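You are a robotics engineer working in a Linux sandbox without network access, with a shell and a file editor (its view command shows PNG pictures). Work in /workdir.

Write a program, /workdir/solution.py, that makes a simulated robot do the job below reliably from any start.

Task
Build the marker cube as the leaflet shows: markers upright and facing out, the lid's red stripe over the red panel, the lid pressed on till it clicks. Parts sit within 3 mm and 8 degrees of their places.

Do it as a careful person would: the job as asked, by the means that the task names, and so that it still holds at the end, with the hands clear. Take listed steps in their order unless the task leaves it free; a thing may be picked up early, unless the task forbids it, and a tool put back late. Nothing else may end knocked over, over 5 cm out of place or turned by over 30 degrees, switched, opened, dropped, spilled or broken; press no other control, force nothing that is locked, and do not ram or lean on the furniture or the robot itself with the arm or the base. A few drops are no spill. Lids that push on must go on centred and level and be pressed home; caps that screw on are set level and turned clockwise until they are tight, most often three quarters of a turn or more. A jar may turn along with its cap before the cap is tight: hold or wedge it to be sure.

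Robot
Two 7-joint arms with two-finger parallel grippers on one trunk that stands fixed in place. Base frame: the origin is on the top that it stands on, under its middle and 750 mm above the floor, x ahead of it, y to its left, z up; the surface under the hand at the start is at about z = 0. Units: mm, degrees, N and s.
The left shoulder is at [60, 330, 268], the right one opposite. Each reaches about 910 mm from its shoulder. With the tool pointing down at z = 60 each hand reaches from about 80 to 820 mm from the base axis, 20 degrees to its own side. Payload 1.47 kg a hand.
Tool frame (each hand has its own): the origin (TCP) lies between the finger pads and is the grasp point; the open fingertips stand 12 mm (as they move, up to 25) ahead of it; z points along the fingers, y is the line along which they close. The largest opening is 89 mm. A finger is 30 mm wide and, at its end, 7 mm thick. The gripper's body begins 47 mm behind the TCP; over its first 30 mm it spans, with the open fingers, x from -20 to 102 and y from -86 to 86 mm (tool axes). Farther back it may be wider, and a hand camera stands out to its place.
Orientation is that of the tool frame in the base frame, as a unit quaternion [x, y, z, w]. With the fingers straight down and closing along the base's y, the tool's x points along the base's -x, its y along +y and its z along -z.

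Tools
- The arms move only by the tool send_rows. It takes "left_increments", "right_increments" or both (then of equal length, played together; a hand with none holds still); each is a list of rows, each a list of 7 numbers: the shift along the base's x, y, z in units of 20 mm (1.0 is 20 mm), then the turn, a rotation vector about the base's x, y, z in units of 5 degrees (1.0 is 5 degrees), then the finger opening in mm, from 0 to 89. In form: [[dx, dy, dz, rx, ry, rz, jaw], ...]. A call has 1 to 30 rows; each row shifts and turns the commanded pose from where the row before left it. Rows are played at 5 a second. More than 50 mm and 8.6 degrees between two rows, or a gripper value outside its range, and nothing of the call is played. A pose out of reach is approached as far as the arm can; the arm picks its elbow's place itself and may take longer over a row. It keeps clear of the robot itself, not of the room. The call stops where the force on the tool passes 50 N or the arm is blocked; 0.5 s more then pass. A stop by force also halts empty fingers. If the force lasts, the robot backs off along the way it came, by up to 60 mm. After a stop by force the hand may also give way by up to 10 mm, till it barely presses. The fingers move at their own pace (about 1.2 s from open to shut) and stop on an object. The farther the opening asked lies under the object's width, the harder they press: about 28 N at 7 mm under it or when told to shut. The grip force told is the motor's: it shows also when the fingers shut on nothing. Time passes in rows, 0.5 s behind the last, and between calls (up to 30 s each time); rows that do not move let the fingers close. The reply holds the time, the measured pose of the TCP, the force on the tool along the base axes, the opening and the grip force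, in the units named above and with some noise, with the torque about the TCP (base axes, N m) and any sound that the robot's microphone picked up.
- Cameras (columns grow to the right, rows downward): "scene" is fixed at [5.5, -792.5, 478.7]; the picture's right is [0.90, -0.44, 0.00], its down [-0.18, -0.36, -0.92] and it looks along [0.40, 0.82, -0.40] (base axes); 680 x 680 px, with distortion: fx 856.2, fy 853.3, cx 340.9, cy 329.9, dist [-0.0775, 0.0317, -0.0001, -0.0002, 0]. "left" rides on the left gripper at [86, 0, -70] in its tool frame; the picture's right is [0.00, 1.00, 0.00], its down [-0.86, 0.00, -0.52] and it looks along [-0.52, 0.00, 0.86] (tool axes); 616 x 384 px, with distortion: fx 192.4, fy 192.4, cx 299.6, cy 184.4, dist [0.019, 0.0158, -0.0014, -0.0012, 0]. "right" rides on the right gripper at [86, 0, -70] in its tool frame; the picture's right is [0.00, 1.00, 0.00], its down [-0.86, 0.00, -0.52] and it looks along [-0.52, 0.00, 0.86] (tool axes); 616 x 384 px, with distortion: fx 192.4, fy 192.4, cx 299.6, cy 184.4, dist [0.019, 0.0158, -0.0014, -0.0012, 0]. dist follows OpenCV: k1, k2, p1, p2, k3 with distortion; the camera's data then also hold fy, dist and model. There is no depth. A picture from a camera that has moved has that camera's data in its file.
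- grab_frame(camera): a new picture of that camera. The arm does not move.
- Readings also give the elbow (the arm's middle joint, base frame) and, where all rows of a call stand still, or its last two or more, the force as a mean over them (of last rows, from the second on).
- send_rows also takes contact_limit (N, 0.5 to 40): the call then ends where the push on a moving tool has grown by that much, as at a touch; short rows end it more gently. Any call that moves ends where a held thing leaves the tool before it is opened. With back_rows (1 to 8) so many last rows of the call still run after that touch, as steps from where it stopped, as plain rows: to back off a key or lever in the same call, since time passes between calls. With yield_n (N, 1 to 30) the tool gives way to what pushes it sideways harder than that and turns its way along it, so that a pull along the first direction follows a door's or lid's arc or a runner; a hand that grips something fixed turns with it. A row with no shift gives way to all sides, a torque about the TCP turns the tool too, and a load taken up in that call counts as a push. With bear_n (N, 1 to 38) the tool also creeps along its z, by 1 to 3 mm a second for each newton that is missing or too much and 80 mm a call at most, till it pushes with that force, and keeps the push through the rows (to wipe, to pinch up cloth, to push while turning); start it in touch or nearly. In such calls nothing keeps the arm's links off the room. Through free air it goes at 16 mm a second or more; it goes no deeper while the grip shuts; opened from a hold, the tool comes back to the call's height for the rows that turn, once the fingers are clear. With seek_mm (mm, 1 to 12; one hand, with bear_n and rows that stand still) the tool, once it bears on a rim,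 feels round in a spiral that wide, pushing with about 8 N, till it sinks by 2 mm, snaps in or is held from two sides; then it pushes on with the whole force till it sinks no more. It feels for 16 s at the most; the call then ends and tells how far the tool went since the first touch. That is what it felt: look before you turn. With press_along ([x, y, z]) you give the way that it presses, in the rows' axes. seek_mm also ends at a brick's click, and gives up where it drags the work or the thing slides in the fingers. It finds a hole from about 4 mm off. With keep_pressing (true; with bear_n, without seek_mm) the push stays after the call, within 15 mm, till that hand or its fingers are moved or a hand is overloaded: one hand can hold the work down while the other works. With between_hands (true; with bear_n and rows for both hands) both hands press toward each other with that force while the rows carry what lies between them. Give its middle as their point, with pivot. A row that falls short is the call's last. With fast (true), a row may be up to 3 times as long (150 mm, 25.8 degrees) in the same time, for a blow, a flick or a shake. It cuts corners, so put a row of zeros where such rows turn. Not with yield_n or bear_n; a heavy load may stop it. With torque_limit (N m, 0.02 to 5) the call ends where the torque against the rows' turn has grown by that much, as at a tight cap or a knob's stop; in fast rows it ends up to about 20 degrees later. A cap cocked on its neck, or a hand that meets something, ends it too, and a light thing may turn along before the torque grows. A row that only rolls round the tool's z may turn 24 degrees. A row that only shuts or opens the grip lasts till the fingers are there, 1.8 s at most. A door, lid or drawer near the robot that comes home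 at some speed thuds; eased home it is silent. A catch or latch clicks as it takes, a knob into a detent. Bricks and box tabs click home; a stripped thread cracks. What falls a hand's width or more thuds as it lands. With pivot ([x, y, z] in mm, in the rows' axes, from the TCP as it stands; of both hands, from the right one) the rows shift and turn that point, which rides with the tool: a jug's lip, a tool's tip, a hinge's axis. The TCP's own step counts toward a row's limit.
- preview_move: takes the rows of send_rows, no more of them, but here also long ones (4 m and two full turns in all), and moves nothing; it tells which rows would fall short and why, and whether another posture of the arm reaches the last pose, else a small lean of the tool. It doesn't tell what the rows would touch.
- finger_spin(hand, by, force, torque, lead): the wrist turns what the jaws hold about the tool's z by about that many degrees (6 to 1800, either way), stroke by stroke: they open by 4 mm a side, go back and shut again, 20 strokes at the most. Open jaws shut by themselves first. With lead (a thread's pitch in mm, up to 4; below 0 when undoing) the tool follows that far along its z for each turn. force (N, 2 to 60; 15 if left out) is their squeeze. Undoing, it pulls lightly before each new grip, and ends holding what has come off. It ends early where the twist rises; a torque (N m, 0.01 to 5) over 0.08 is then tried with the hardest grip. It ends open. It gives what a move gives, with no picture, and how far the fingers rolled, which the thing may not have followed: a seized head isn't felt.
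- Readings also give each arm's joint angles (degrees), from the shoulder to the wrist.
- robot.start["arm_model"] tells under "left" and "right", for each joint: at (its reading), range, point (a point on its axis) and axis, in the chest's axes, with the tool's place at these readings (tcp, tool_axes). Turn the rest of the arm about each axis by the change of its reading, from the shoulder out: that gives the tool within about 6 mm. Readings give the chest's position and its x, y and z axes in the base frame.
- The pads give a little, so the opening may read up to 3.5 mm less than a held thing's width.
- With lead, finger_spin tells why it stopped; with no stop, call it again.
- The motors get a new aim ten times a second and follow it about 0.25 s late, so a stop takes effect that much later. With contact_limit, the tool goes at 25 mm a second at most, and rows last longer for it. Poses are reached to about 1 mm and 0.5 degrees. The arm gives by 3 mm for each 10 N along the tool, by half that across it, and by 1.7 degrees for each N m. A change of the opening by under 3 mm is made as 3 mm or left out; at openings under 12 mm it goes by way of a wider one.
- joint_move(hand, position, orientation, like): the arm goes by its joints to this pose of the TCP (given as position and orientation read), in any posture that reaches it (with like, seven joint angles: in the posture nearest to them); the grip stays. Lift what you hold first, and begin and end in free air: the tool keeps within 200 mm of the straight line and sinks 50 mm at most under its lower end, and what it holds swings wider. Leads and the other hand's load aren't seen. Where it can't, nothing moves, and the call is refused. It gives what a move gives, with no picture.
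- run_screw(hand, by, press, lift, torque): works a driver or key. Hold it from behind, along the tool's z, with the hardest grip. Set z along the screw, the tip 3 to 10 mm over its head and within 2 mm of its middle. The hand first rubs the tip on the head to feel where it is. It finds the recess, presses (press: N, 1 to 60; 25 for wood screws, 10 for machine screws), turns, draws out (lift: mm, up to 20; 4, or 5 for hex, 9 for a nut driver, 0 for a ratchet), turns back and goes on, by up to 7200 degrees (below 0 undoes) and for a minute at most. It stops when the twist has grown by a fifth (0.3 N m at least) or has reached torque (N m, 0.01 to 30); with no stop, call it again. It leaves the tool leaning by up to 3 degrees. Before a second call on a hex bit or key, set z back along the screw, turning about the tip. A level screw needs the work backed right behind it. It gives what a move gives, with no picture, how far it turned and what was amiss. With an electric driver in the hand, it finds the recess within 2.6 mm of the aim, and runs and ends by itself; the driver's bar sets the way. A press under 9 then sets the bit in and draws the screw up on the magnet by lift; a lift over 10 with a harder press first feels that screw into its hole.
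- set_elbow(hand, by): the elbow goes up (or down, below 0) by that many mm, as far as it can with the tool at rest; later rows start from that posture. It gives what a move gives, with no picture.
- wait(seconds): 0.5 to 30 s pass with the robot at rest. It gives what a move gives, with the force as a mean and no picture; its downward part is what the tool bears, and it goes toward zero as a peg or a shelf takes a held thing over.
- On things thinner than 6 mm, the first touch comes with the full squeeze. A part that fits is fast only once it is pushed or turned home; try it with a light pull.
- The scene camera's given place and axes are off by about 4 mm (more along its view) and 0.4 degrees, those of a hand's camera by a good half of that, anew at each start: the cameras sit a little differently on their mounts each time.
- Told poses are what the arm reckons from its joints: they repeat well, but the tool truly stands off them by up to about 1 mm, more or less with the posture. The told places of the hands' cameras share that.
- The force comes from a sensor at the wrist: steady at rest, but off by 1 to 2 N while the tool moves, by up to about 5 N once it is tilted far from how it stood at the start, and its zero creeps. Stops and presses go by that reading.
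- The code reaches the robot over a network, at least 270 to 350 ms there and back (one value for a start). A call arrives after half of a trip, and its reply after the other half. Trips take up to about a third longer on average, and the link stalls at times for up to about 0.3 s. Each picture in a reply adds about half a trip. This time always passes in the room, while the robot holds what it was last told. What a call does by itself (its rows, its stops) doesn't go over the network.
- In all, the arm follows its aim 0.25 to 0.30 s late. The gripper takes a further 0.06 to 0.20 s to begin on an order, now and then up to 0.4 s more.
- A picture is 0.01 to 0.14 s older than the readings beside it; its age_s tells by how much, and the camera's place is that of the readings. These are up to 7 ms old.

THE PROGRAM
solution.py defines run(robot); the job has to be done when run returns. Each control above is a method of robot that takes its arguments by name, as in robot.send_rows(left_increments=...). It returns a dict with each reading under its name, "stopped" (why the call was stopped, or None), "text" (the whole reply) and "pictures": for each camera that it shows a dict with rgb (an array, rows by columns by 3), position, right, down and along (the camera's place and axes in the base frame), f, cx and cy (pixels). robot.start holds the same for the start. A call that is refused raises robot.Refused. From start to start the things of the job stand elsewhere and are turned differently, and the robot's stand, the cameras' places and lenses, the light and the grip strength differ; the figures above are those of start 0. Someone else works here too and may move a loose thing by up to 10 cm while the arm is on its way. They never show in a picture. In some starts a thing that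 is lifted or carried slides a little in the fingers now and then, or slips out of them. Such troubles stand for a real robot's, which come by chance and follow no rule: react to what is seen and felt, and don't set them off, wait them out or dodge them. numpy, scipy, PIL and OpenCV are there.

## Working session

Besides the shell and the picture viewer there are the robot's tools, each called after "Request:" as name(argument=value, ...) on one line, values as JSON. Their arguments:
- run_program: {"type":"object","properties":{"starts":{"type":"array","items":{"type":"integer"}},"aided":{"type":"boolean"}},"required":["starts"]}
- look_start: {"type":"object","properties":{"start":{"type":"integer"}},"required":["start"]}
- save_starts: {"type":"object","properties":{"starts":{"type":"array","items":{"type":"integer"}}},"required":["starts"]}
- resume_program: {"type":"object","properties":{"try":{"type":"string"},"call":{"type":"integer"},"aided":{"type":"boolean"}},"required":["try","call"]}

Start 0 reads:
time: 0.0
left_position: [409.1, 216.8, 328.0]
left_orientation: [0.0, 1.0, 0.0, 0.0]
left_ft_force: [0.0, 0.0, 0.0]
left_torque: [0.0, 0.0, 0.0]
left_opening: 88.8
left_grasp_force: 0.1
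left_joint angles: [37.1, -22.7, -15.6, 121.9, -6.0, 80.1, -156.2]
left_elbow: [14.9, 381.1, 558.1]
right_position: [436.7, -154.0, 284.0]
right_orientation: [0.001, 1.0, 0.001, 0.0]
right_ft_force: [0.0, 0.0, 0.0]
right_torque: [0.0, 0.0, 0.0]
right_opening: 88.8
right_grasp_force: 0.1
right_joint angles: [83.2, -20.4, -50.7, 120.0, -16.2, 73.8, -140.9]
right_elbow: [91.9, -404.9, 554.1]
chest position: [0.0, -0.0, 268.0]
chest axes: [[1.0, -0.0002, 0.0], [0.0002, 1.0, 0.0], [0.0, 0.0, 1.0]]
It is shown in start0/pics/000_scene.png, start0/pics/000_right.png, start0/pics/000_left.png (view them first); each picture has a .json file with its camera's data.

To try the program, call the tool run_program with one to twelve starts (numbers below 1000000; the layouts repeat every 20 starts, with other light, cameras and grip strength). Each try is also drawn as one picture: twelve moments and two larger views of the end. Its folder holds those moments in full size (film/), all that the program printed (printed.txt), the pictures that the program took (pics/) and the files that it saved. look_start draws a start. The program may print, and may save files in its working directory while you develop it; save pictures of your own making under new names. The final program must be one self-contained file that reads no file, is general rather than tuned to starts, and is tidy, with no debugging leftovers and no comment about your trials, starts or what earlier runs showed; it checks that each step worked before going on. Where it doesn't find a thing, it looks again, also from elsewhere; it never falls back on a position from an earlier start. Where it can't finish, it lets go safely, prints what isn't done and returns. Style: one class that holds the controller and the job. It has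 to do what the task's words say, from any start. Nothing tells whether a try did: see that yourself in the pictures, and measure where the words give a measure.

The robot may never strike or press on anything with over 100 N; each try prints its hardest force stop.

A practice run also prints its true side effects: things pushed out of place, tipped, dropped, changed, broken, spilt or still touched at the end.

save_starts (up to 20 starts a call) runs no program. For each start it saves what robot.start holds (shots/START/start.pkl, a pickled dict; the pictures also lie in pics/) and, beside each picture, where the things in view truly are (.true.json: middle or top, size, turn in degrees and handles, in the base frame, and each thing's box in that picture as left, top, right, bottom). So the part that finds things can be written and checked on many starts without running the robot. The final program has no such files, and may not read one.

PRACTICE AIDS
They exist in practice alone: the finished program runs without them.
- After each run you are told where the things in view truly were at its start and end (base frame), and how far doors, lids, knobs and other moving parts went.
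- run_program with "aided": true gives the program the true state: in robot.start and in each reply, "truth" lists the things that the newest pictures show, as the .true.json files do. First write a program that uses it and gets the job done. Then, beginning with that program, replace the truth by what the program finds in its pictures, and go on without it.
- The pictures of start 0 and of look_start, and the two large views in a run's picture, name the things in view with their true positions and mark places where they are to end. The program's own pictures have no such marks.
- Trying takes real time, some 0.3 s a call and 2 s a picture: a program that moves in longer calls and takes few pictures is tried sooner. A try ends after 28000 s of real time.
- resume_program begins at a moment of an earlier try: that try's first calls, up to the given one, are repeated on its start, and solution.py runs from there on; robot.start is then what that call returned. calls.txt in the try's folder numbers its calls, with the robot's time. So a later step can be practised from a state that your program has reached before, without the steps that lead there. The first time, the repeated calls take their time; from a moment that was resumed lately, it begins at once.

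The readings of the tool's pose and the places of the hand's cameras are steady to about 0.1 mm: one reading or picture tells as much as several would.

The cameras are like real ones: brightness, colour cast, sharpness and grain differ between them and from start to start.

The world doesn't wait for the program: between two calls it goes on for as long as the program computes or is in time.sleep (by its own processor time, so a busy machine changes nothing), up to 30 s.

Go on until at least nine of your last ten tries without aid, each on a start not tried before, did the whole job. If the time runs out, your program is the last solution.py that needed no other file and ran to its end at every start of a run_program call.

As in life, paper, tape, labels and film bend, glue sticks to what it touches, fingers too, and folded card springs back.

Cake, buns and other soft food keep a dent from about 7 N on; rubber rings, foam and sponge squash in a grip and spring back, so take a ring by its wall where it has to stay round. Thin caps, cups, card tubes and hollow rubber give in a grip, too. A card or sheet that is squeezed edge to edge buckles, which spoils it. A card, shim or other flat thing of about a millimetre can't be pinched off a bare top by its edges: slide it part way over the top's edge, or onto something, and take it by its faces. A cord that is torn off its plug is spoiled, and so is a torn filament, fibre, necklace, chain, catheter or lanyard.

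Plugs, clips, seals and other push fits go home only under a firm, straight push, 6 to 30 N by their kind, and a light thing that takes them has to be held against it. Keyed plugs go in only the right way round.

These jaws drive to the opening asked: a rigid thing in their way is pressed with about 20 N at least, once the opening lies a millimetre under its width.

```bash
cd /workdir; ls -laR . | head -50; for f in start0/pics/*.json; do echo $f; cat $f; echo; done
```

```text
.:
total 16
drwxr-xr-x  4 agent agent 4096 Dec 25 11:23 .
drwxr-xr-x 22 root  root  4096 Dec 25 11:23 ..
drwxr-xr-x  2 agent agent 4096 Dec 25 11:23 pics
drwxr-xr-x  3 agent agent 4096 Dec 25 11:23 start0

./pics:
total 8
drwxr-xr-x 2 agent agent 4096 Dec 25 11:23 .
drwxr-xr-x 4 agent agent 4096 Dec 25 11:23 ..

./start0:
total 12
drwxr-xr-x 3 agent agent 4096 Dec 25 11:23 .
drwxr-xr-x 4 agent agent 4096 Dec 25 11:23 ..
drwxr-xr-x 2 agent agent 4096 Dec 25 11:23 pics

./start0/pics:
total 1340
drwxr-xr-x 2 agent agent   4096 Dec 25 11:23 .
drwxr-xr-x 3 agent agent   4096 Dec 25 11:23 ..
-rw-r--r-- 1 agent agent    270 Jan  1  1970 000_left.json
-rw-r--r-- 1 agent agent 384087 Jan  1  1970 000_left.png
-rw-r--r-- 1 agent agent    271 Jan  1  1970 000_right.json
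-rw-r--r-- 1 agent agent 371104 Jan  1  1970 000_right.png
-rw-r--r-- 1 agent agent    274 Jan  1  1970 000_scene.json
-rw-r--r-- 1 agent agent 592241 Jan  1  1970 000_scene.png
start0/pics/000_left.json
{"position": [323.1, 218.2, 399.4], "right": [-0.001, 1.0, -0.0019], "down": [0.8561, 0.0019, 0.5169], "along": [0.5169, -0.001, -0.8561], "f": 192.4, "cx": 299.6, "cy": 184.4, "fy": 192.4, "dist": [0.019, 0.0158, -0.0014, -0.0012, 0], "model": "radial", "age_s": 0.087}
start0/pics/000_right.json
{"position": [350.9, -154.3, 354.7], "right": [0.0023, 1.0, 0.001], "down": [0.8554, -0.0024, 0.5179], "along": [0.5179, -0.0004, -0.8554], "f": 192.4, "cx": 299.6, "cy": 184.4, "fy": 192.4, "dist": [0.019, 0.0158, -0.0014, -0.0012, 0], "model": "radial", "age_s": 0.071}
start0/pics/000_scene.json
{"position": [5.5, -792.5, 478.7], "right": [0.8972, -0.4416, 0.0], "down": [-0.1774, -0.3604, -0.9158], "along": [0.4044, 0.8216, -0.4017], "f": 856.2, "cx": 340.9, "cy": 329.9, "fy": 853.3, "dist": [-0.0775, 0.0317, -0.0001, -0.0002, 0], "model": "radial", "age_s": 0.076}
```

View /workdir/start0/pics/000_scene.png

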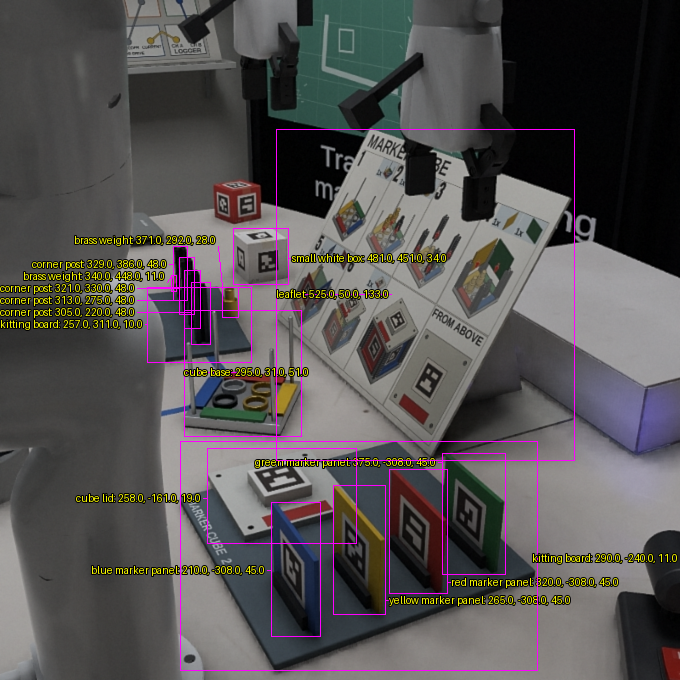

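View /workdir/start0/pics/000_right.png

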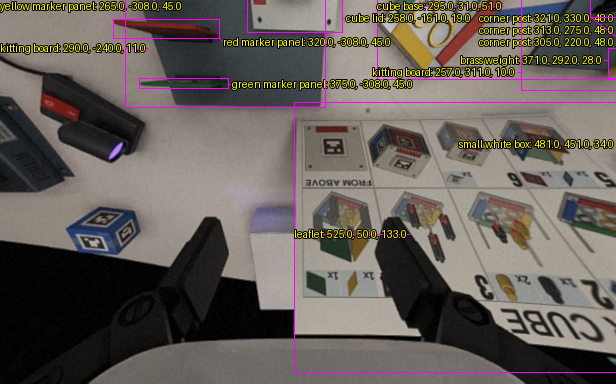

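View /workdir/start0/pics/000_left.png

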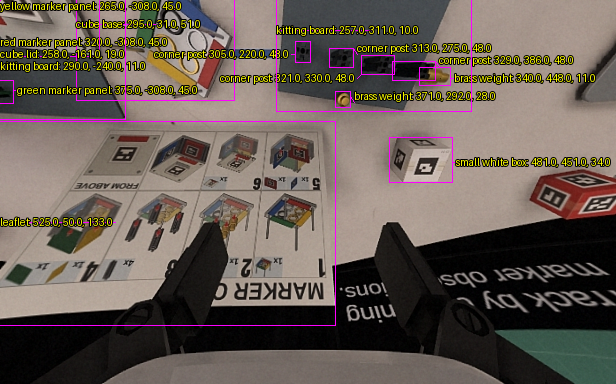

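Request:
save_starts(starts=[0,1,2,3,4,5,6,7,8,9,10,11,12,13,14,15,16,17,18,19])

```text
shots/0: start.pkl, pics/000_scene.true.json, pics/000_right.true.json, pics/000_left.true.json
shots/1: start.pkl, pics/000_scene.true.json, pics/000_right.true.json, pics/000_left.true.json
shots/2: start.pkl, pics/000_scene.true.json, pics/000_right.true.json, pics/000_left.true.json
shots/3: start.pkl, pics/000_scene.true.json, pics/000_right.true.json, pics/000_left.true.json
shots/4: start.pkl, pics/000_scene.true.json, pics/000_right.true.json, pics/000_left.true.json
shots/5: start.pkl, pics/000_scene.true.json, pics/000_right.true.json, pics/000_left.true.json
shots/6: start.pkl, pics/000_scene.true.json, pics/000_right.true.json, pics/000_left.true.json
shots/7: start.pkl, pics/000_scene.true.json, pics/000_right.true.json, pics/000_left.true.json
shots/8: start.pkl, pics/000_scene.true.json, pics/000_right.true.json, pics/000_left.true.json
shots/9: start.pkl, pics/000_scene.true.json, pics/000_right.true.json, pics/000_left.true.json
shots/10: start.pkl, pics/000_scene.true.json, pics/000_right.true.json, pics/000_left.true.json
shots/11: start.pkl, pics/000_scene.true.json, pics/000_right.true.json, pics/000_left.true.json
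shots/12: start.pkl, pics/000_scene.true.json, pics/000_right.true.json, pics/000_left.true.json
shots/13: start.pkl, pics/000_scene.true.json, pics/000_right.true.json, pics/000_left.true.json
shots/14: start.pkl, pics/000_scene.true.json, pics/000_right.true.json, pics/000_left.true.json
shots/15: start.pkl, pics/000_scene.true.json, pics/000_right.true.json, pics/000_left.true.json
shots/16: start.pkl, pics/000_scene.true.json, pics/000_right.true.json, pics/000_left.true.json
shots/17: start.pkl, pics/000_scene.true.json, pics/000_right.true.json, pics/000_left.true.json
shots/18: start.pkl, pics/000_scene.true.json, pics/000_right.true.json, pics/000_left.true.json
shots/19: start.pkl, pics/000_scene.true.json, pics/000_right.true.json, pics/000_left.true.json
```

```bash
cd /workdir; nproc; free -g; python3 -c "
import cv2, numpy, scipy, PIL, sys; print(sys.version, cv2.__version__, numpy.__version__, scipy.__version__, PIL.__version__); print(hasattr(cv2,'aruco'))"; pip list 2>/dev/null | head -50
```

```text
2
               total        used        free      shared  buff/cache   available
Mem:               3           0           3           0           0           3
Swap:              0           0           0
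3.13.15 (main, Aug  5 2026, 12:25:43) [GCC 15.3.0] 4.12.0 2.3.5 1.16.1 12.3.0
True
```

```bash
cd /workdir; ls shots/0 shots/0/pics; cat shots/0/pics/000_scene.true.json; echo; cat shots/0/pics/000_left.true.json; python3 -c "
import pickle
d=pickle.load(open('shots/0/start.pkl','rb'))
for k,v in d.items():
    if k=='pictures':
        for c,p in v.items(): print(c,{a:(b if a!='rgb' else b.shape) for a,b in p.items()})
    else: print(k,repr(v))
"
```

```text
shots/0:
pics
start.pkl

shots/0/pics:
000_left.json
000_left.png
000_left.true.json
000_right.json
000_right.png
000_right.true.json
000_scene.json
000_scene.png
000_scene.true.json
{"time_s": 0.0, "things": [{"name": "cube base", "centre": [295.0, 31.0, 51.0], "size": [110.0, 110.0, 102.0], "yaw": 144.0, "tilt": 0, "foot_top_z": [0.0, 102.0], "box": [184, 310, 301, 436]}, {"name": "brass weight", "centre": [371.0, 292.0, 28.0], "size": [22.0, 22.0, 40.0], "yaw": -125.0, "tilt": 0, "foot_top_z": [8.0, 48.0], "box": [222, 287, 238, 317]}, {"name": "brass weight", "centre": [340.0, 448.0, 11.0], "size": [22.0, 22.0, 40.0], "yaw": 172.0, "tilt": 90, "foot_top_z": [-4.0, 26.0], "box": [171, 275, 176, 291]}, {"name": "corner post", "centre": [329.0, 386.0, 48.0], "size": [18.0, 18.0, 80.0], "yaw": -98.0, "tilt": 0, "foot_top_z": [8.0, 88.0], "box": [173, 246, 187, 300]}, {"name": "corner post", "centre": [321.0, 330.0, 48.0], "size": [18.0, 18.0, 80.0], "yaw": -98.0, "tilt": 0, "foot_top_z": [8.0, 88.0], "box": [179, 257, 194, 314]}, {"name": "corner post", "centre": [313.0, 275.0, 48.0], "size": [18.0, 18.0, 80.0], "yaw": -98.0, "tilt": 0, "foot_top_z": [8.0, 88.0], "box": [184, 270, 200, 328]}, {"name": "corner post", "centre": [305.0, 220.0, 48.0], "size": [18.0, 18.0, 80.0], "yaw": -98.0, "tilt": 0, "foot_top_z":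 [8.0, 88.0], "box": [191, 282, 210, 344]}, {"name": "red marker panel", "centre": [320.0, -308.0, 45.0], "size": [82.0, 4.0, 74.0], "yaw": -90.0, "tilt": 0, "foot_top_z": [8.0, 82.0], "box": [389, 469, 447, 593]}, {"name": "blue marker panel", "centre": [210.0, -308.0, 45.0], "size": [82.0, 4.0, 74.0], "yaw": -90.0, "tilt": 0, "foot_top_z": [8.0, 82.0], "box": [271, 502, 320, 636]}, {"name": "green marker panel", "centre": [375.0, -308.0, 45.0], "size": [82.0, 4.0, 74.0], "yaw": -90.0, "tilt": 0, "foot_top_z": [8.0, 82.0], "box": [442, 453, 505, 574]}, {"name": "yellow marker panel", "centre": [265.0, -308.0, 45.0], "size": [82.0, 4.0, 74.0], "yaw": -90.0, "tilt": 0, "foot_top_z": [8.0, 82.0], "box": [333, 485, 385, 614]}, {"name": "cube lid", "centre": [258.0, -161.0, 19.0], "size": [110.0, 110.0, 21.0], "yaw": -1.0, "tilt": 0, "foot_top_z": [8.0, 29.0], "box": [207, 448, 356, 543]}, {"name": "leaflet", "centre": [525.0, 50.0, 133.0], "size": [420.0, 193.0, 265.0], "yaw": -90.0, "tilt": 0, "foot_top_z": [0.0, 265.0], "box": [276, 129, 574, 460]}, {"name": "kitting board", "centre": [290.0, -240.0, 11.0], "size": [240.0, 240.0, 22.0], "yaw": -90.0, "tilt": 0, "foot_top_z": [0.0, 22.0], "box": [180, 441, 537, 670]}, {"name": "kitting board", "centre": [257.0, 311.0, 10.0], "size": [240.0, 240.0, 20.0], "yaw": -98.0, "tilt": 0, "foot_top_z": [0.0, 20.0], "box": [147, 287, 251, 362]}, {"name": "small white box", "centre": [481.0, 451.0, 34.0], "size": [68.0, 68.0, 68.0], "yaw": -90.0, "tilt": 0, "foot_top_z": [0.0, 68.0], "box": [233, 228, 288, 284]}]}
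{"time_s": 0.0, "things": [{"name": "cube base", "centre": [295.0, 31.0, 51.0], "size": [110.0, 110.0, 102.0], "yaw": 144.0, "tilt": 0, "foot_top_z": [0.0, 102.0], "box": [76, -54, 234, 100]}, {"name": "brass weight", "centre": [371.0, 292.0, 28.0], "size": [22.0, 22.0, 40.0], "yaw": -125.0, "tilt": 0, "foot_top_z": [8.0, 48.0], "box": [335, 91, 350, 107]}, {"name": "brass weight", "centre": [340.0, 448.0, 11.0], "size": [22.0, 22.0, 40.0], "yaw": 172.0, "tilt": 90, "foot_top_z": [-4.0, 26.0], "box": [419, 67, 450, 85]}, {"name": "corner post", "centre": [329.0, 386.0, 48.0], "size": [18.0, 18.0, 80.0], "yaw": -98.0, "tilt": 0, "foot_top_z": [8.0, 88.0], "box": [392, 61, 435, 80]}, {"name": "corner post", "centre": [321.0, 330.0, 48.0], "size": [18.0, 18.0, 80.0], "yaw": -98.0, "tilt": 0, "foot_top_z": [8.0, 88.0], "box": [361, 55, 394, 74]}, {"name": "corner post", "centre": [313.0, 275.0, 48.0], "size": [18.0, 18.0, 80.0], "yaw": -98.0, "tilt": 0, "foot_top_z": [8.0, 88.0], "box": [329, 48, 353, 67]}, {"name": "corner post", "centre": [305.0, 220.0, 48.0], "size": [18.0, 18.0, 80.0], "yaw": -98.0, "tilt": 0, "foot_top_z": [8.0, 88.0], "box": [295, 41, 310, 62]}, {"name": "red marker panel", "centre": [320.0, -308.0, 45.0], "size": [82.0, 4.0, 74.0], "yaw": -90.0, "tilt": 0, "foot_top_z": [8.0, 82.0], "box": [-126, 34, -24, 51]}, {"name": "blue marker panel", "centre": [210.0, -308.0, 45.0], "size": [82.0, 4.0, 74.0], "yaw": -90.0, "tilt": 0, "foot_top_z": [8.0, 82.0]}, {"name": "green marker panel", "centre": [375.0, -308.0, 45.0], "size": [82.0, 4.0, 74.0], "yaw": -90.0, "tilt": 0, "foot_top_z": [8.0, 82.0], "box": [-118, 80, 13, 103]}, {"name": "yellow marker panel", "centre": [265.0, -308.0, 45.0], "size": [82.0, 4.0, 74.0], "yaw": -90.0, "tilt": 0, "foot_top_z": [8.0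, 82.0], "box": [-142, -30, -78, -9]}, {"name": "cube lid", "centre": [258.0, -161.0, 19.0], "size": [110.0, 110.0, 21.0], "yaw": -1.0, "tilt": 0, "foot_top_z": [8.0, 29.0], "box": [-105, -92, 99, 56]}, {"name": "leaflet", "centre": [525.0, 50.0, 133.0], "size": [420.0, 193.0, 265.0], "yaw": -90.0, "tilt": 0, "foot_top_z": [0.0, 265.0], "box": [-47, 121, 335, 325]}, {"name": "kitting board", "centre": [290.0, -240.0, 11.0], "size": [240.0, 240.0, 22.0], "yaw": -90.0, "tilt": 0, "foot_top_z": [0.0, 22.0], "box": [-166, -107, 125, 119]}, {"name": "kitting board", "centre": [257.0, 311.0, 10.0], "size": [240.0, 240.0, 20.0], "yaw": -98.0, "tilt": 0, "foot_top_z": [0.0, 20.0], "box": [276, -46, 471, 111]}, {"name": "small white box", "centre": [481.0, 451.0, 34.0], "size": [68.0, 68.0, 68.0], "yaw": -90.0, "tilt": 0, "foot_top_z": [0.0, 68.0], "box": [389, 137, 452, 182]}]}stopped None
text 'time: 0.0\nleft_position: [409.1, 216.8, 328.0]\nleft_orientation: [0.0, 1.0, 0.0, 0.0]\nleft_ft_force: [0.0, 0.0, 0.0]\nleft_torque: [0.0, 0.0, 0.0]\nleft_opening: 88.8\nleft_grasp_force: 0.1\nleft_joint angles: [37.1, -22.7, -15.6, 121.9, -6.0, 80.1, -156.2]\nleft_elbow: [14.9, 381.1, 558.1]\nright_position: [436.7, -154.0, 284.0]\nright_orientation: [0.001, 1.0, 0.001, 0.0]\nright_ft_force: [0.0, 0.0, 0.0]\nright_torque: [0.0, 0.0, 0.0]\nright_opening: 88.8\nright_grasp_force: 0.1\nright_joint angles: [83.2, -20.4, -50.7, 120.0, -16.2, 73.8, -140.9]\nright_elbow: [91.9, -404.9, 554.1]\nchest position: [0.0, -0.0, 268.0]\nchest axes: [[1.0, -0.0002, 0.0], [0.0002, 1.0, 0.0], [0.0, 0.0, 1.0]]'
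time 0.0
left_position [409.1, 216.8, 328.0]
left_orientation [0.0, 1.0, 0.0, 0.0]
left_ft_force [0.0, 0.0, 0.0]
left_torque [0.0, 0.0, 0.0]
left_opening 88.8
left_grasp_force 0.1
left_joint angles [37.1, -22.7, -15.6, 121.9, -6.0, 80.1, -156.2]
left_elbow [14.9, 381.1, 558.1]
right_position [436.7, -154.0, 284.0]
right_orientation [0.001, 1.0, 0.001, 0.0]
right_ft_force [0.0, 0.0, 0.0]
right_torque [0.0, 0.0, 0.0]
right_opening 88.8
right_grasp_force 0.1
right_joint angles [83.2, -20.4, -50.7, 120.0, -16.2, 73.8, -140.9]
right_elbow [91.9, -404.9, 554.1]
chest position [0.0, -0.0, 268.0]
chest axes [[1.0, -0.0002, 0.0], [0.0002, 1.0, 0.0], [0.0, 0.0, 1.0]]
scene {'position': array([   5.5, -792.5,  478.7]), 'right': array([ 0.8972, -0.4416,  0.    ]), 'down': array([-0.1774, -0.3604, -0.9158]), 'along': array([ 0.4044,  0.8216, -0.4017]), 'f': 856.2, 'cx': 340.9, 'cy': 329.9, 'fy': 853.3, 'dist': array([-0.0775,  0.0317, -0.0001, -0.0002,  0.    ]), 'model': 'radial', 'age_s': 0.076, 'rgb': (680, 680, 3)}
right {'position': array([ 350.9, -154.3,  354.7]), 'right': array([0.0023, 1.    , 0.001 ]), 'down': array([ 0.8554, -0.0024,  0.5179]), 'along': array([ 5.179e-01, -4.000e-04, -8.554e-01]), 'f': 192.4, 'cx': 299.6, 'cy': 184.4, 'fy': 192.4, 'dist': array([ 0.019 ,  0.0158, -0.0014, -0.0012,  0.    ]), 'model': 'radial', 'age_s': 0.071, 'rgb': (384, 616, 3)}
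left {'position': array([323.1, 218.2, 399.4]), 'right': array([-0.001 ,  1.    , -0.0019]), 'down': array([0.8561, 0.0019, 0.5169]), 'along': array([ 0.5169, -0.001 , -0.8561]), 'f': 192.4, 'cx': 299.6, 'cy': 184.4, 'fy': 192.4, 'dist': array([ 0.019 ,  0.0158, -0.0014, -0.0012,  0.    ]), 'model': 'radial', 'age_s': 0.087, 'rgb': (384, 616, 3)}
arm_model {'left': {'at': [37.12, -22.74, -15.56, 121.92, -6.0, 80.11, -156.19], 'range': [[-175.0, 175.0], [-116.0, 118.0], [-175.0, 175.0], [-3.0, 181.0], [-175.0, 175.0], [-95.0, 178.0], [-175.0, 175.0]], 'point': [[60.0, 330.0, 0.0], [60.0, 330.0, 0.0], [-30.3, 398.4, 270.3], [15.4, 381.4, 289.8], [339.6, 247.6, 307.0], [339.6, 247.6, 307.0], [409.1, 216.9, 210.0]], 'axis': [[0.0, 0.0, -1.0], [0.6035, 0.7973, 0.0], [0.3082, -0.2333, -0.9223], [0.3842, 0.9174, -0.1037], [-0.9016, 0.397, 0.1716], [0.4028, 0.9153, -0.0008], [0.0002, 0.0008, 1.0]], 'slides': [False, False, False, False, False, False, False], 'tcp': [409.1, 216.8, 60.2], 'tool_axes': [[-1.0, -0.001, 0.0002], [-0.001, 1.0, -0.0008], [-0.0002, -0.0008, -1.0]]}, 'right': {'at': [83.19, -20.37, -50.68, 119.98, -16.22, 73.8, -140.93], 'range': [[-175.0, 175.0], [-116.0, 118.0], [-175.0, 175.0], [-3.0, 181.0], [-175.0, 175.0], [-95.0, 178.0], [-175.0, 175.0]], 'point': [[60.0, -330.0, 0.0], [60.0, -330.0, 0.0], [47.9, -431.3, 274.7], [91.9, -405.1, 286.3], [377.5, -202.1, 262.8], [377.5, -202.1, 262.8], [436.7, -154.2, 165.9]], 'axis': [[0.0, 0.0, 1.0], [-0.993, 0.1185, 0.0], [-0.0413, -0.3457, 0.9374], [-0.5432, 0.7952, 0.2693], [0.7471, 0.6042, -0.2773], [-0.6286, 0.7777, 0.001], [0.0008, 0.0019, -1.0]], 'slides': [False, False, False, False, False, False, False], 'tcp': [436.8, -153.9, 16.1], 'tool_axes': [[-1.0, 0.002, -0.0008], [0.002, 1.0, 0.0019], [0.0008, 0.0019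, -1.0]]}}
```

```bash
cd /workdir; mkdir -p w; python3 -c "
import pickle, numpy as np, cv2
for g in range(4):
    ims=[]
    for s in range(g*6,min(20,g*6+6)):
        d=pickle.load(open(f'shots/{s}/start.pkl','rb'))
        im=d['pictures']['scene']['rgb'][:,:,::-1].copy()
        print(s,im.shape,d['pictures']['scene']['position'],d['pictures']['scene']['along'],d['pictures']['scene']['f'],d['pictures']['left']['rgb'].shape,d['pictures']['left']['f'], d['left_position'], d['right_position'])
        cv2.putText(im,str(s),(10,30),0,1,(0,255,255),2)
        ims.append(cv2.resize(im,(680,680)))
    while len(ims)<6: ims.append(ims[0]*0)
    cv2.imwrite(f'w/scenes{g}.png',np.vstack([np.hstack(ims[:3]),np.hstack(ims[3:])]))
"
```

```text
0 (680, 680, 3) [   5.5 -792.5  478.7] [ 0.4044  0.8216 -0.4017] 856.2 (384, 616, 3) 192.4 [409.1, 216.8, 328.0] [436.7, -154.0, 284.0]
1 (680, 680, 3) [ -108.1 -1165.2   532.2] [ 0.345   0.8849 -0.313 ] 856.2 (384, 616, 3) 192.4 [374.0, 115.1, 350.3] [342.4, -191.2, 346.4]
2 (680, 680, 3) [  44.3 -922.5  402.5] [ 0.2742  0.9124 -0.3039] 694.9 (384, 616, 3) 192.4 [448.3, 116.9, 266.0] [461.5, -269.5, 255.4]
3 (680, 680, 3) [-108.8 1000.   475.6] [ 0.414  -0.8269 -0.3805] 752.5 (384, 616, 3) 192.4 [387.9, 509.6, 318.9] [521.6, 7.7, 291.1]
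4 (680, 680, 3) [-196.6 1212.6  629.4] [ 0.4652 -0.7925 -0.3942] 856.2 (384, 616, 3) 192.4 [351.2, 173.1, 334.6] [451.2, -102.9, 248.2]
5 (680, 680, 3) [  59.1 -846.4  388.7] [ 0.3259  0.9015 -0.2849] 856.2 (384, 616, 3) 192.4 [406.8, 219.7, 327.7] [384.2, -76.4, 302.9]
6 (680, 680, 3) [  -4.8 -104.  1046.2] [ 0.1943  0.2185 -0.9563] 500.2 (384, 616, 3) 192.4 [426.7, 428.3, 342.5] [462.1, 27.4, 337.4]
7 (680, 680, 3) [ -4.7 881.7 371.1] [ 0.3968 -0.8808 -0.2584] 856.2 (384, 616, 3) 192.4 [405.0, 224.9, 284.4] [383.8, -74.9, 338.3]
8 (680, 680, 3) [  58.8 -818.6  324.5] [ 0.3893  0.8958 -0.2146] 856.2 (384, 616, 3) 192.4 [378.8, 265.7, 325.5] [379.7, -95.8, 343.3]
9 (680, 680, 3) [  21.9 -859.3  555.5] [ 0.2714  0.8364 -0.4763] 659.7 (384, 616, 3) 192.4 [387.6, 56.0, 330.9] [398.7, -355.9, 328.7]
10 (680, 680, 3) [  64.5 -761.4  539.7] [ 0.3067  0.8286 -0.4684] 800.9 (384, 616, 3) 192.4 [459.1, 254.1, 327.4] [372.1, -121.4, 333.7]
11 (680, 680, 3) [  21.7 -844.9  411.4] [ 0.3176  0.8917 -0.3224] 686.3 (384, 616, 3) 192.4 [371.1, 126.0, 332.8] [369.6, -129.0, 336.0]
12 (680, 680, 3) [-12.1 852.8 518.7] [ 0.391  -0.8078 -0.4411] 827.8 (384, 616, 3) 192.4 [408.0, 218.3, 305.9] [373.4, -119.3, 320.7]
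13 (680, 680, 3) [ 76.7 874.3 501.2] [ 0.2964 -0.8596 -0.4162] 856.2 (384, 616, 3) 192.4 [345.8, 181.7, 341.0] [368.8, -133.0, 331.7]
14 (680, 680, 3) [ 33.6 910.3 396.5] [ 0.2568 -0.9202 -0.2953] 637.0 (384, 616, 3) 192.4 [420.6, 193.2, 258.4] [421.3, -191.7, 298.5]
15 (680, 680, 3) [ 61.5 965.6 343.1] [ 0.155  -0.9557 -0.2502] 642.5 (384, 616, 3) 192.4 [414.3, 205.5, 262.2] [371.9, -122.6, 348.2]
16 (680, 680, 3) [-320.  1584.6  674.8] [ 0.353  -0.8797 -0.3186] 856.2 (384, 616, 3) 192.4 [380.3, 263.9, 294.0] [377.3, -104.1, 339.9]
17 (680, 680, 3) [  -4.3 -836.9  404. ] [ 0.3613  0.8785 -0.3126] 695.8 (384, 616, 3) 192.4 [442.4, 136.8, 289.7] [401.7, -229.8, 288.5]
18 (680, 680, 3) [-40.2 472.3 917. ] [ 0.3687 -0.4584 -0.8087] 797.2 (384, 616, 3) 192.4 [404.1, 225.6, 318.4] [383.3, -80.2, 310.5]
19 (680, 680, 3) [ -83.7  -60.9 1044.8] [ 0.3258  0.0226 -0.9452] 617.1 (384, 616, 3) 192.4 [442.6, 135.4, 259.5] [424.9, -184.7, 258.1]
```

View /workdir/w/scenes0.png

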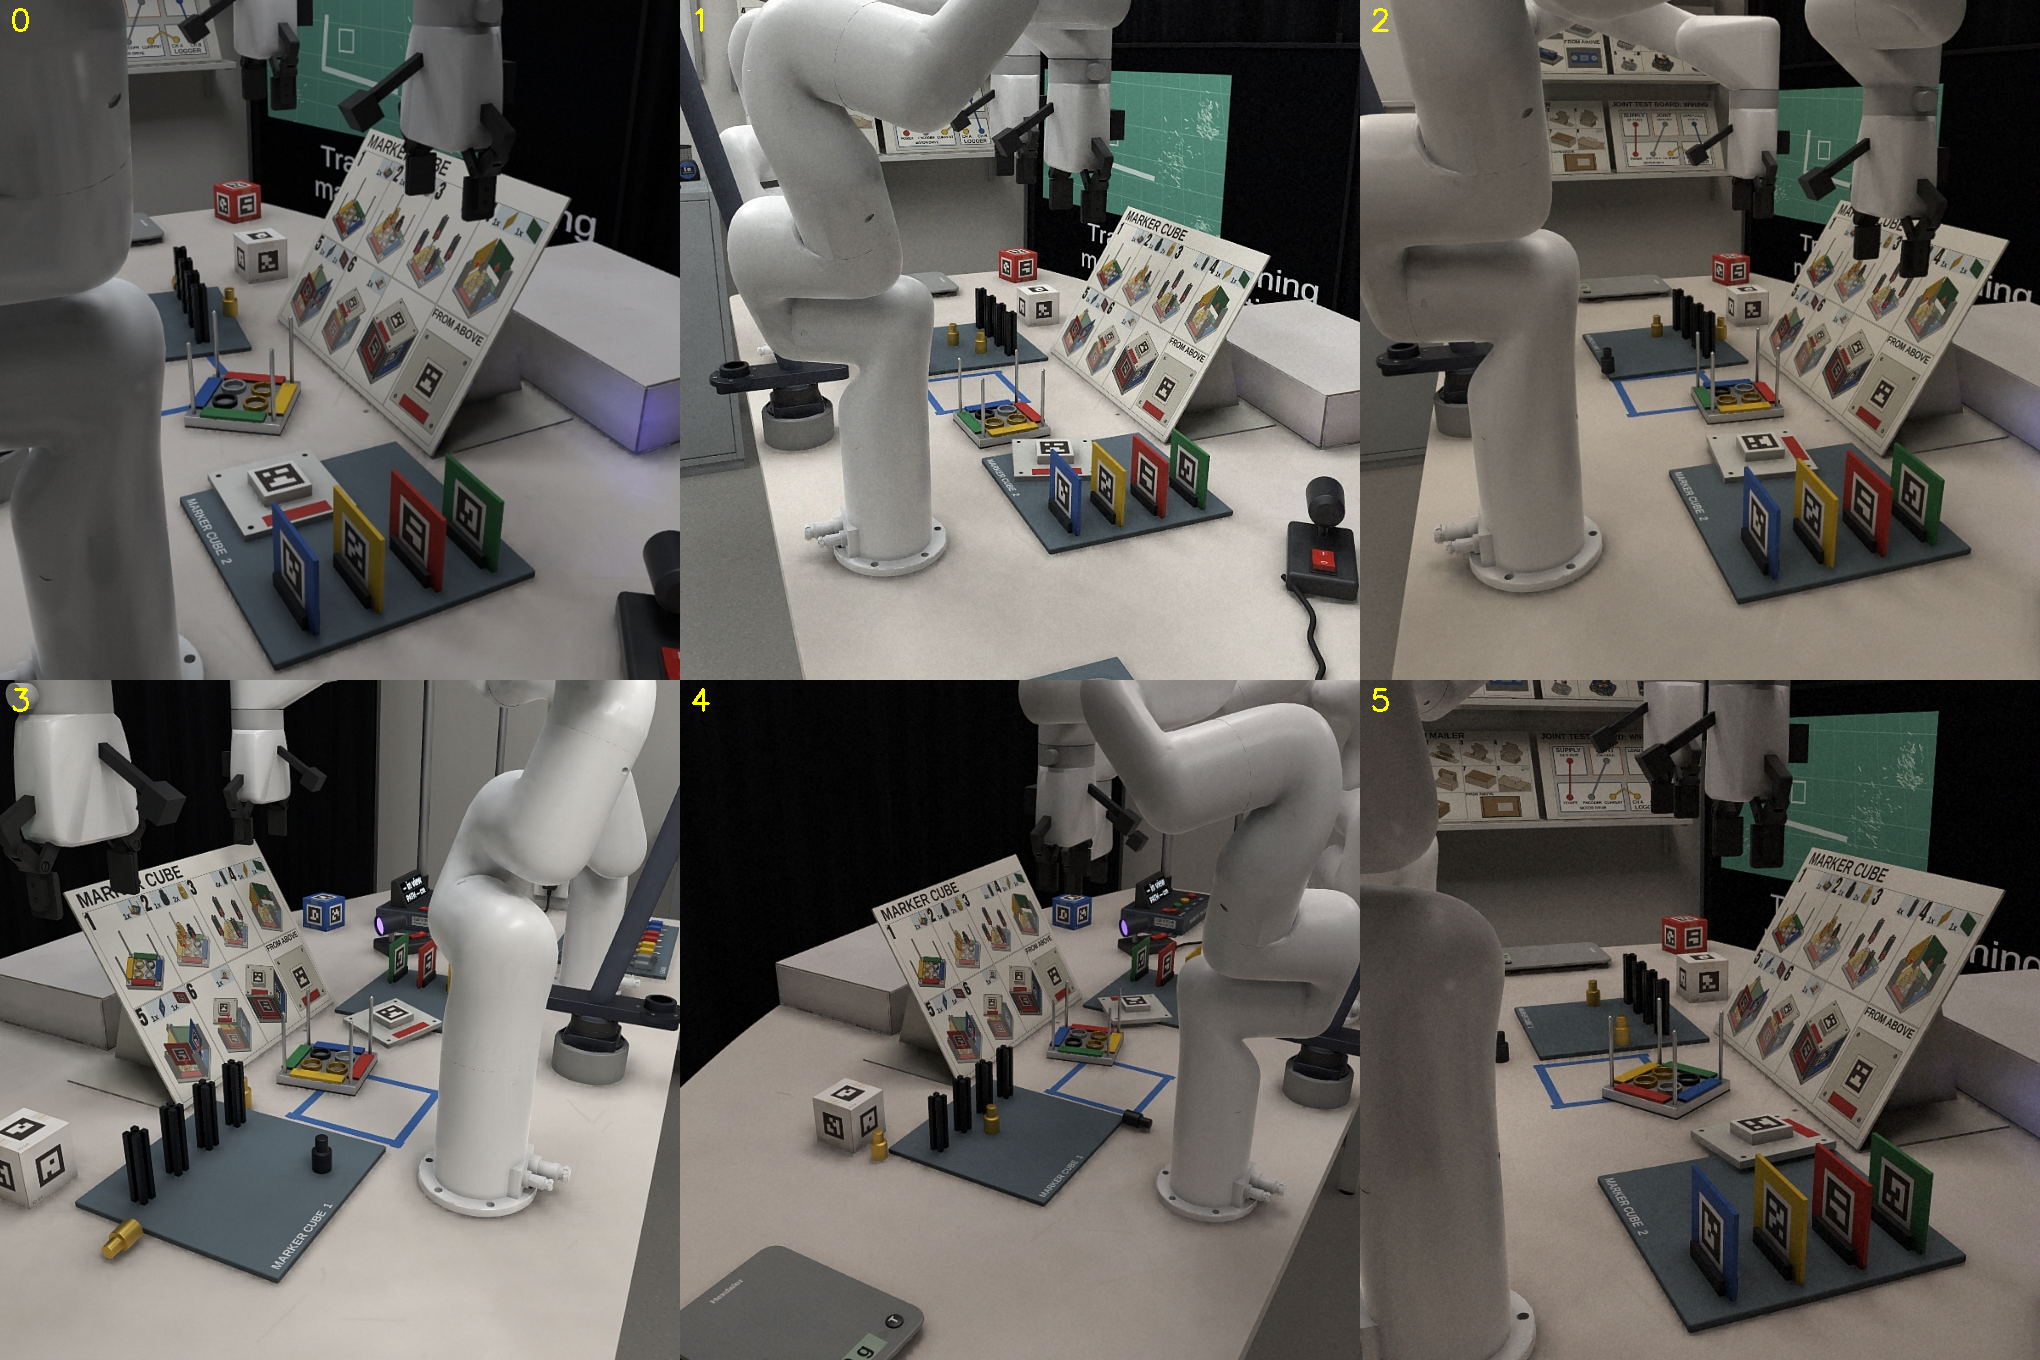

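View /workdir/w/scenes1.png

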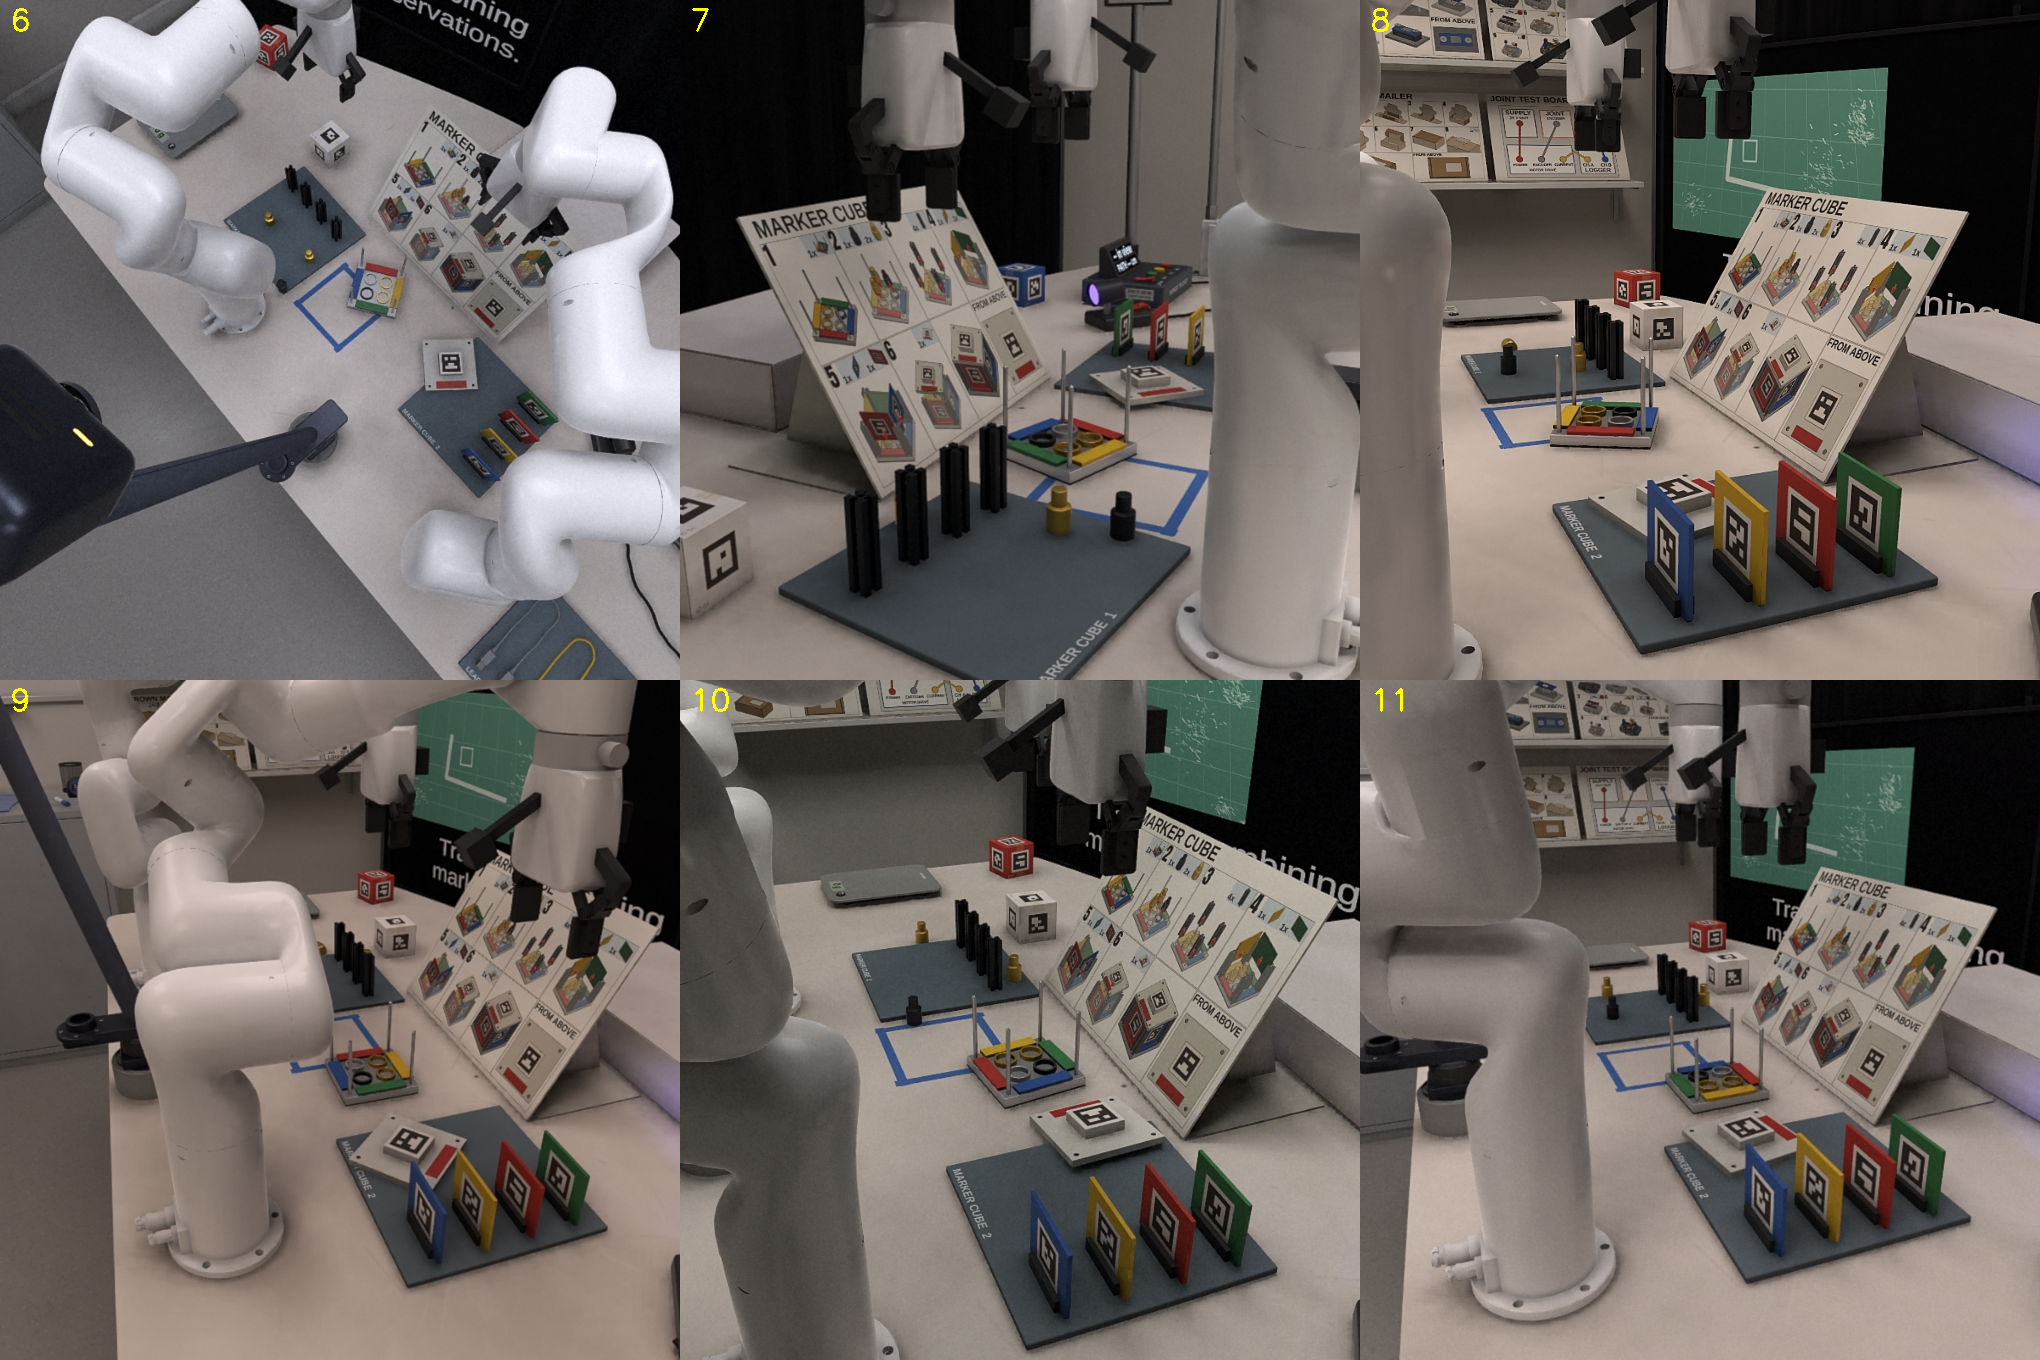

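```bash
cd /workdir; cat > w/truth.py <<'E'
import json,glob
def things(s):
    out=[]
    for c in ('scene','left','right'):
        for t in json.load(open(f'/workdir/shots/{s}/pics/000_{c}.true.json'))['things']:
            if not any(o['name']==t['name'] and o['centre']==t['centre'] for o in out): out.append(t)
    return out
if __name__=='__main__':
  for s in range(20):
    print('--',s)
    T=things(s)
    def f(t): return '(%d,%d,%d y%d%s)'%(*t['centre'],t['yaw'],' T%d'%t['tilt'] if t['tilt'] else '')
    names=[]
    for t in T:
        if t['name'] not in names: names.append(t['name'])
    print('; '.join(n.replace(' marker panel','')+' '+''.join(f(t) for t in T if t['name']==n) for n in names))
E
python3 w/truth.py
```

```text
-- 0
cube base (295,31,51 y144); brass weight (371,292,28 y-125)(340,448,11 y172 T90); corner post (329,386,48 y-98)(321,330,48 y-98)(313,275,48 y-98)(305,220,48 y-98); red (320,-308,45 y-90); blue (210,-308,45 y-90); green (375,-308,45 y-90); yellow (265,-308,45 y-90); cube lid (258,-161,19 y-1); leaflet (525,50,133 y-90); kitting board (290,-240,11 y-90)(257,311,10 y-98); small white box (481,451,34 y-90)
-- 1
cube base (283,-71,51 y93); brass weight (354,236,28 y-71)(319,295,28 y-126); steel weight (226,175,28 y-67); corner post (400,374,48 y-90)(400,318,48 y-90)(400,262,48 y-90)(400,206,48 y-90); red (370,-358,45 y-90); blue (260,-358,45 y-90); green (425,-358,45 y-90); yellow (315,-358,45 y-90); cube lid (308,-215,19 y-19); leaflet (575,0,133 y-90); kitting board (340,-290,11 y-90)(340,290,10 y-90)
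-- 2
cube base (364,-50,51 y86); brass weight (437,236,28 y65)(327,284,28 y-31); steel weight (207,122,28 y-75); corner post (376,311,48 y-87)(379,255,48 y-87)(381,199,48 y-87)(384,143,48 y-87); red (370,-408,45 y-90); blue (260,-408,45 y-90); green (425,-408,45 y-90); yellow (315,-408,45 y-90); cube lid (333,-223,19 y83); leaflet (575,-50,133 y-90); kitting board (340,-340,11 y-90)(320,224,10 y-87)
-- 3Traceback (most recent call last):
  File "/workdir/w/truth.py", line 16, in <module>
    print('; '.join(n.replace(' marker panel','')+' '+''.join(f(t) for t in T if t['name']==n) for n in names))
          ~~~~~~~~~^^^^^^^^^^^^^^^^^^^^^^^^^^^^^^^^^^^^^^^^^^^^^^^^^^^^^^^^^^^^^^^^^^^^^^^^^^^^^^^^^^^^^^^^^^^
  File "/workdir/w/truth.py", line 16, in <genexpr>
    print('; '.join(n.replace(' marker panel','')+' '+''.join(f(t) for t in T if t['name']==n) for n in names))
                                                      ~~~~~~~^^^^^^^^^^^^^^^^^^^^^^^^^^^^^^^^^
  File "/workdir/w/truth.py", line 16, in <genexpr>
    print('; '.join(n.replace(' marker panel','')+' '+''.join(f(t) for t in T if t['name']==n) for n in names))
                                                              ~^^^
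  File "/workdir/w/truth.py", line 12, in f
    def f(t): return '(%d,%d,%d y%d%s)'%(*t['centre'],t['yaw'],' T%d'%t['tilt'] if t['tilt'] else '')
                                                      ~^^^^^^^
KeyError: 'yaw'
```

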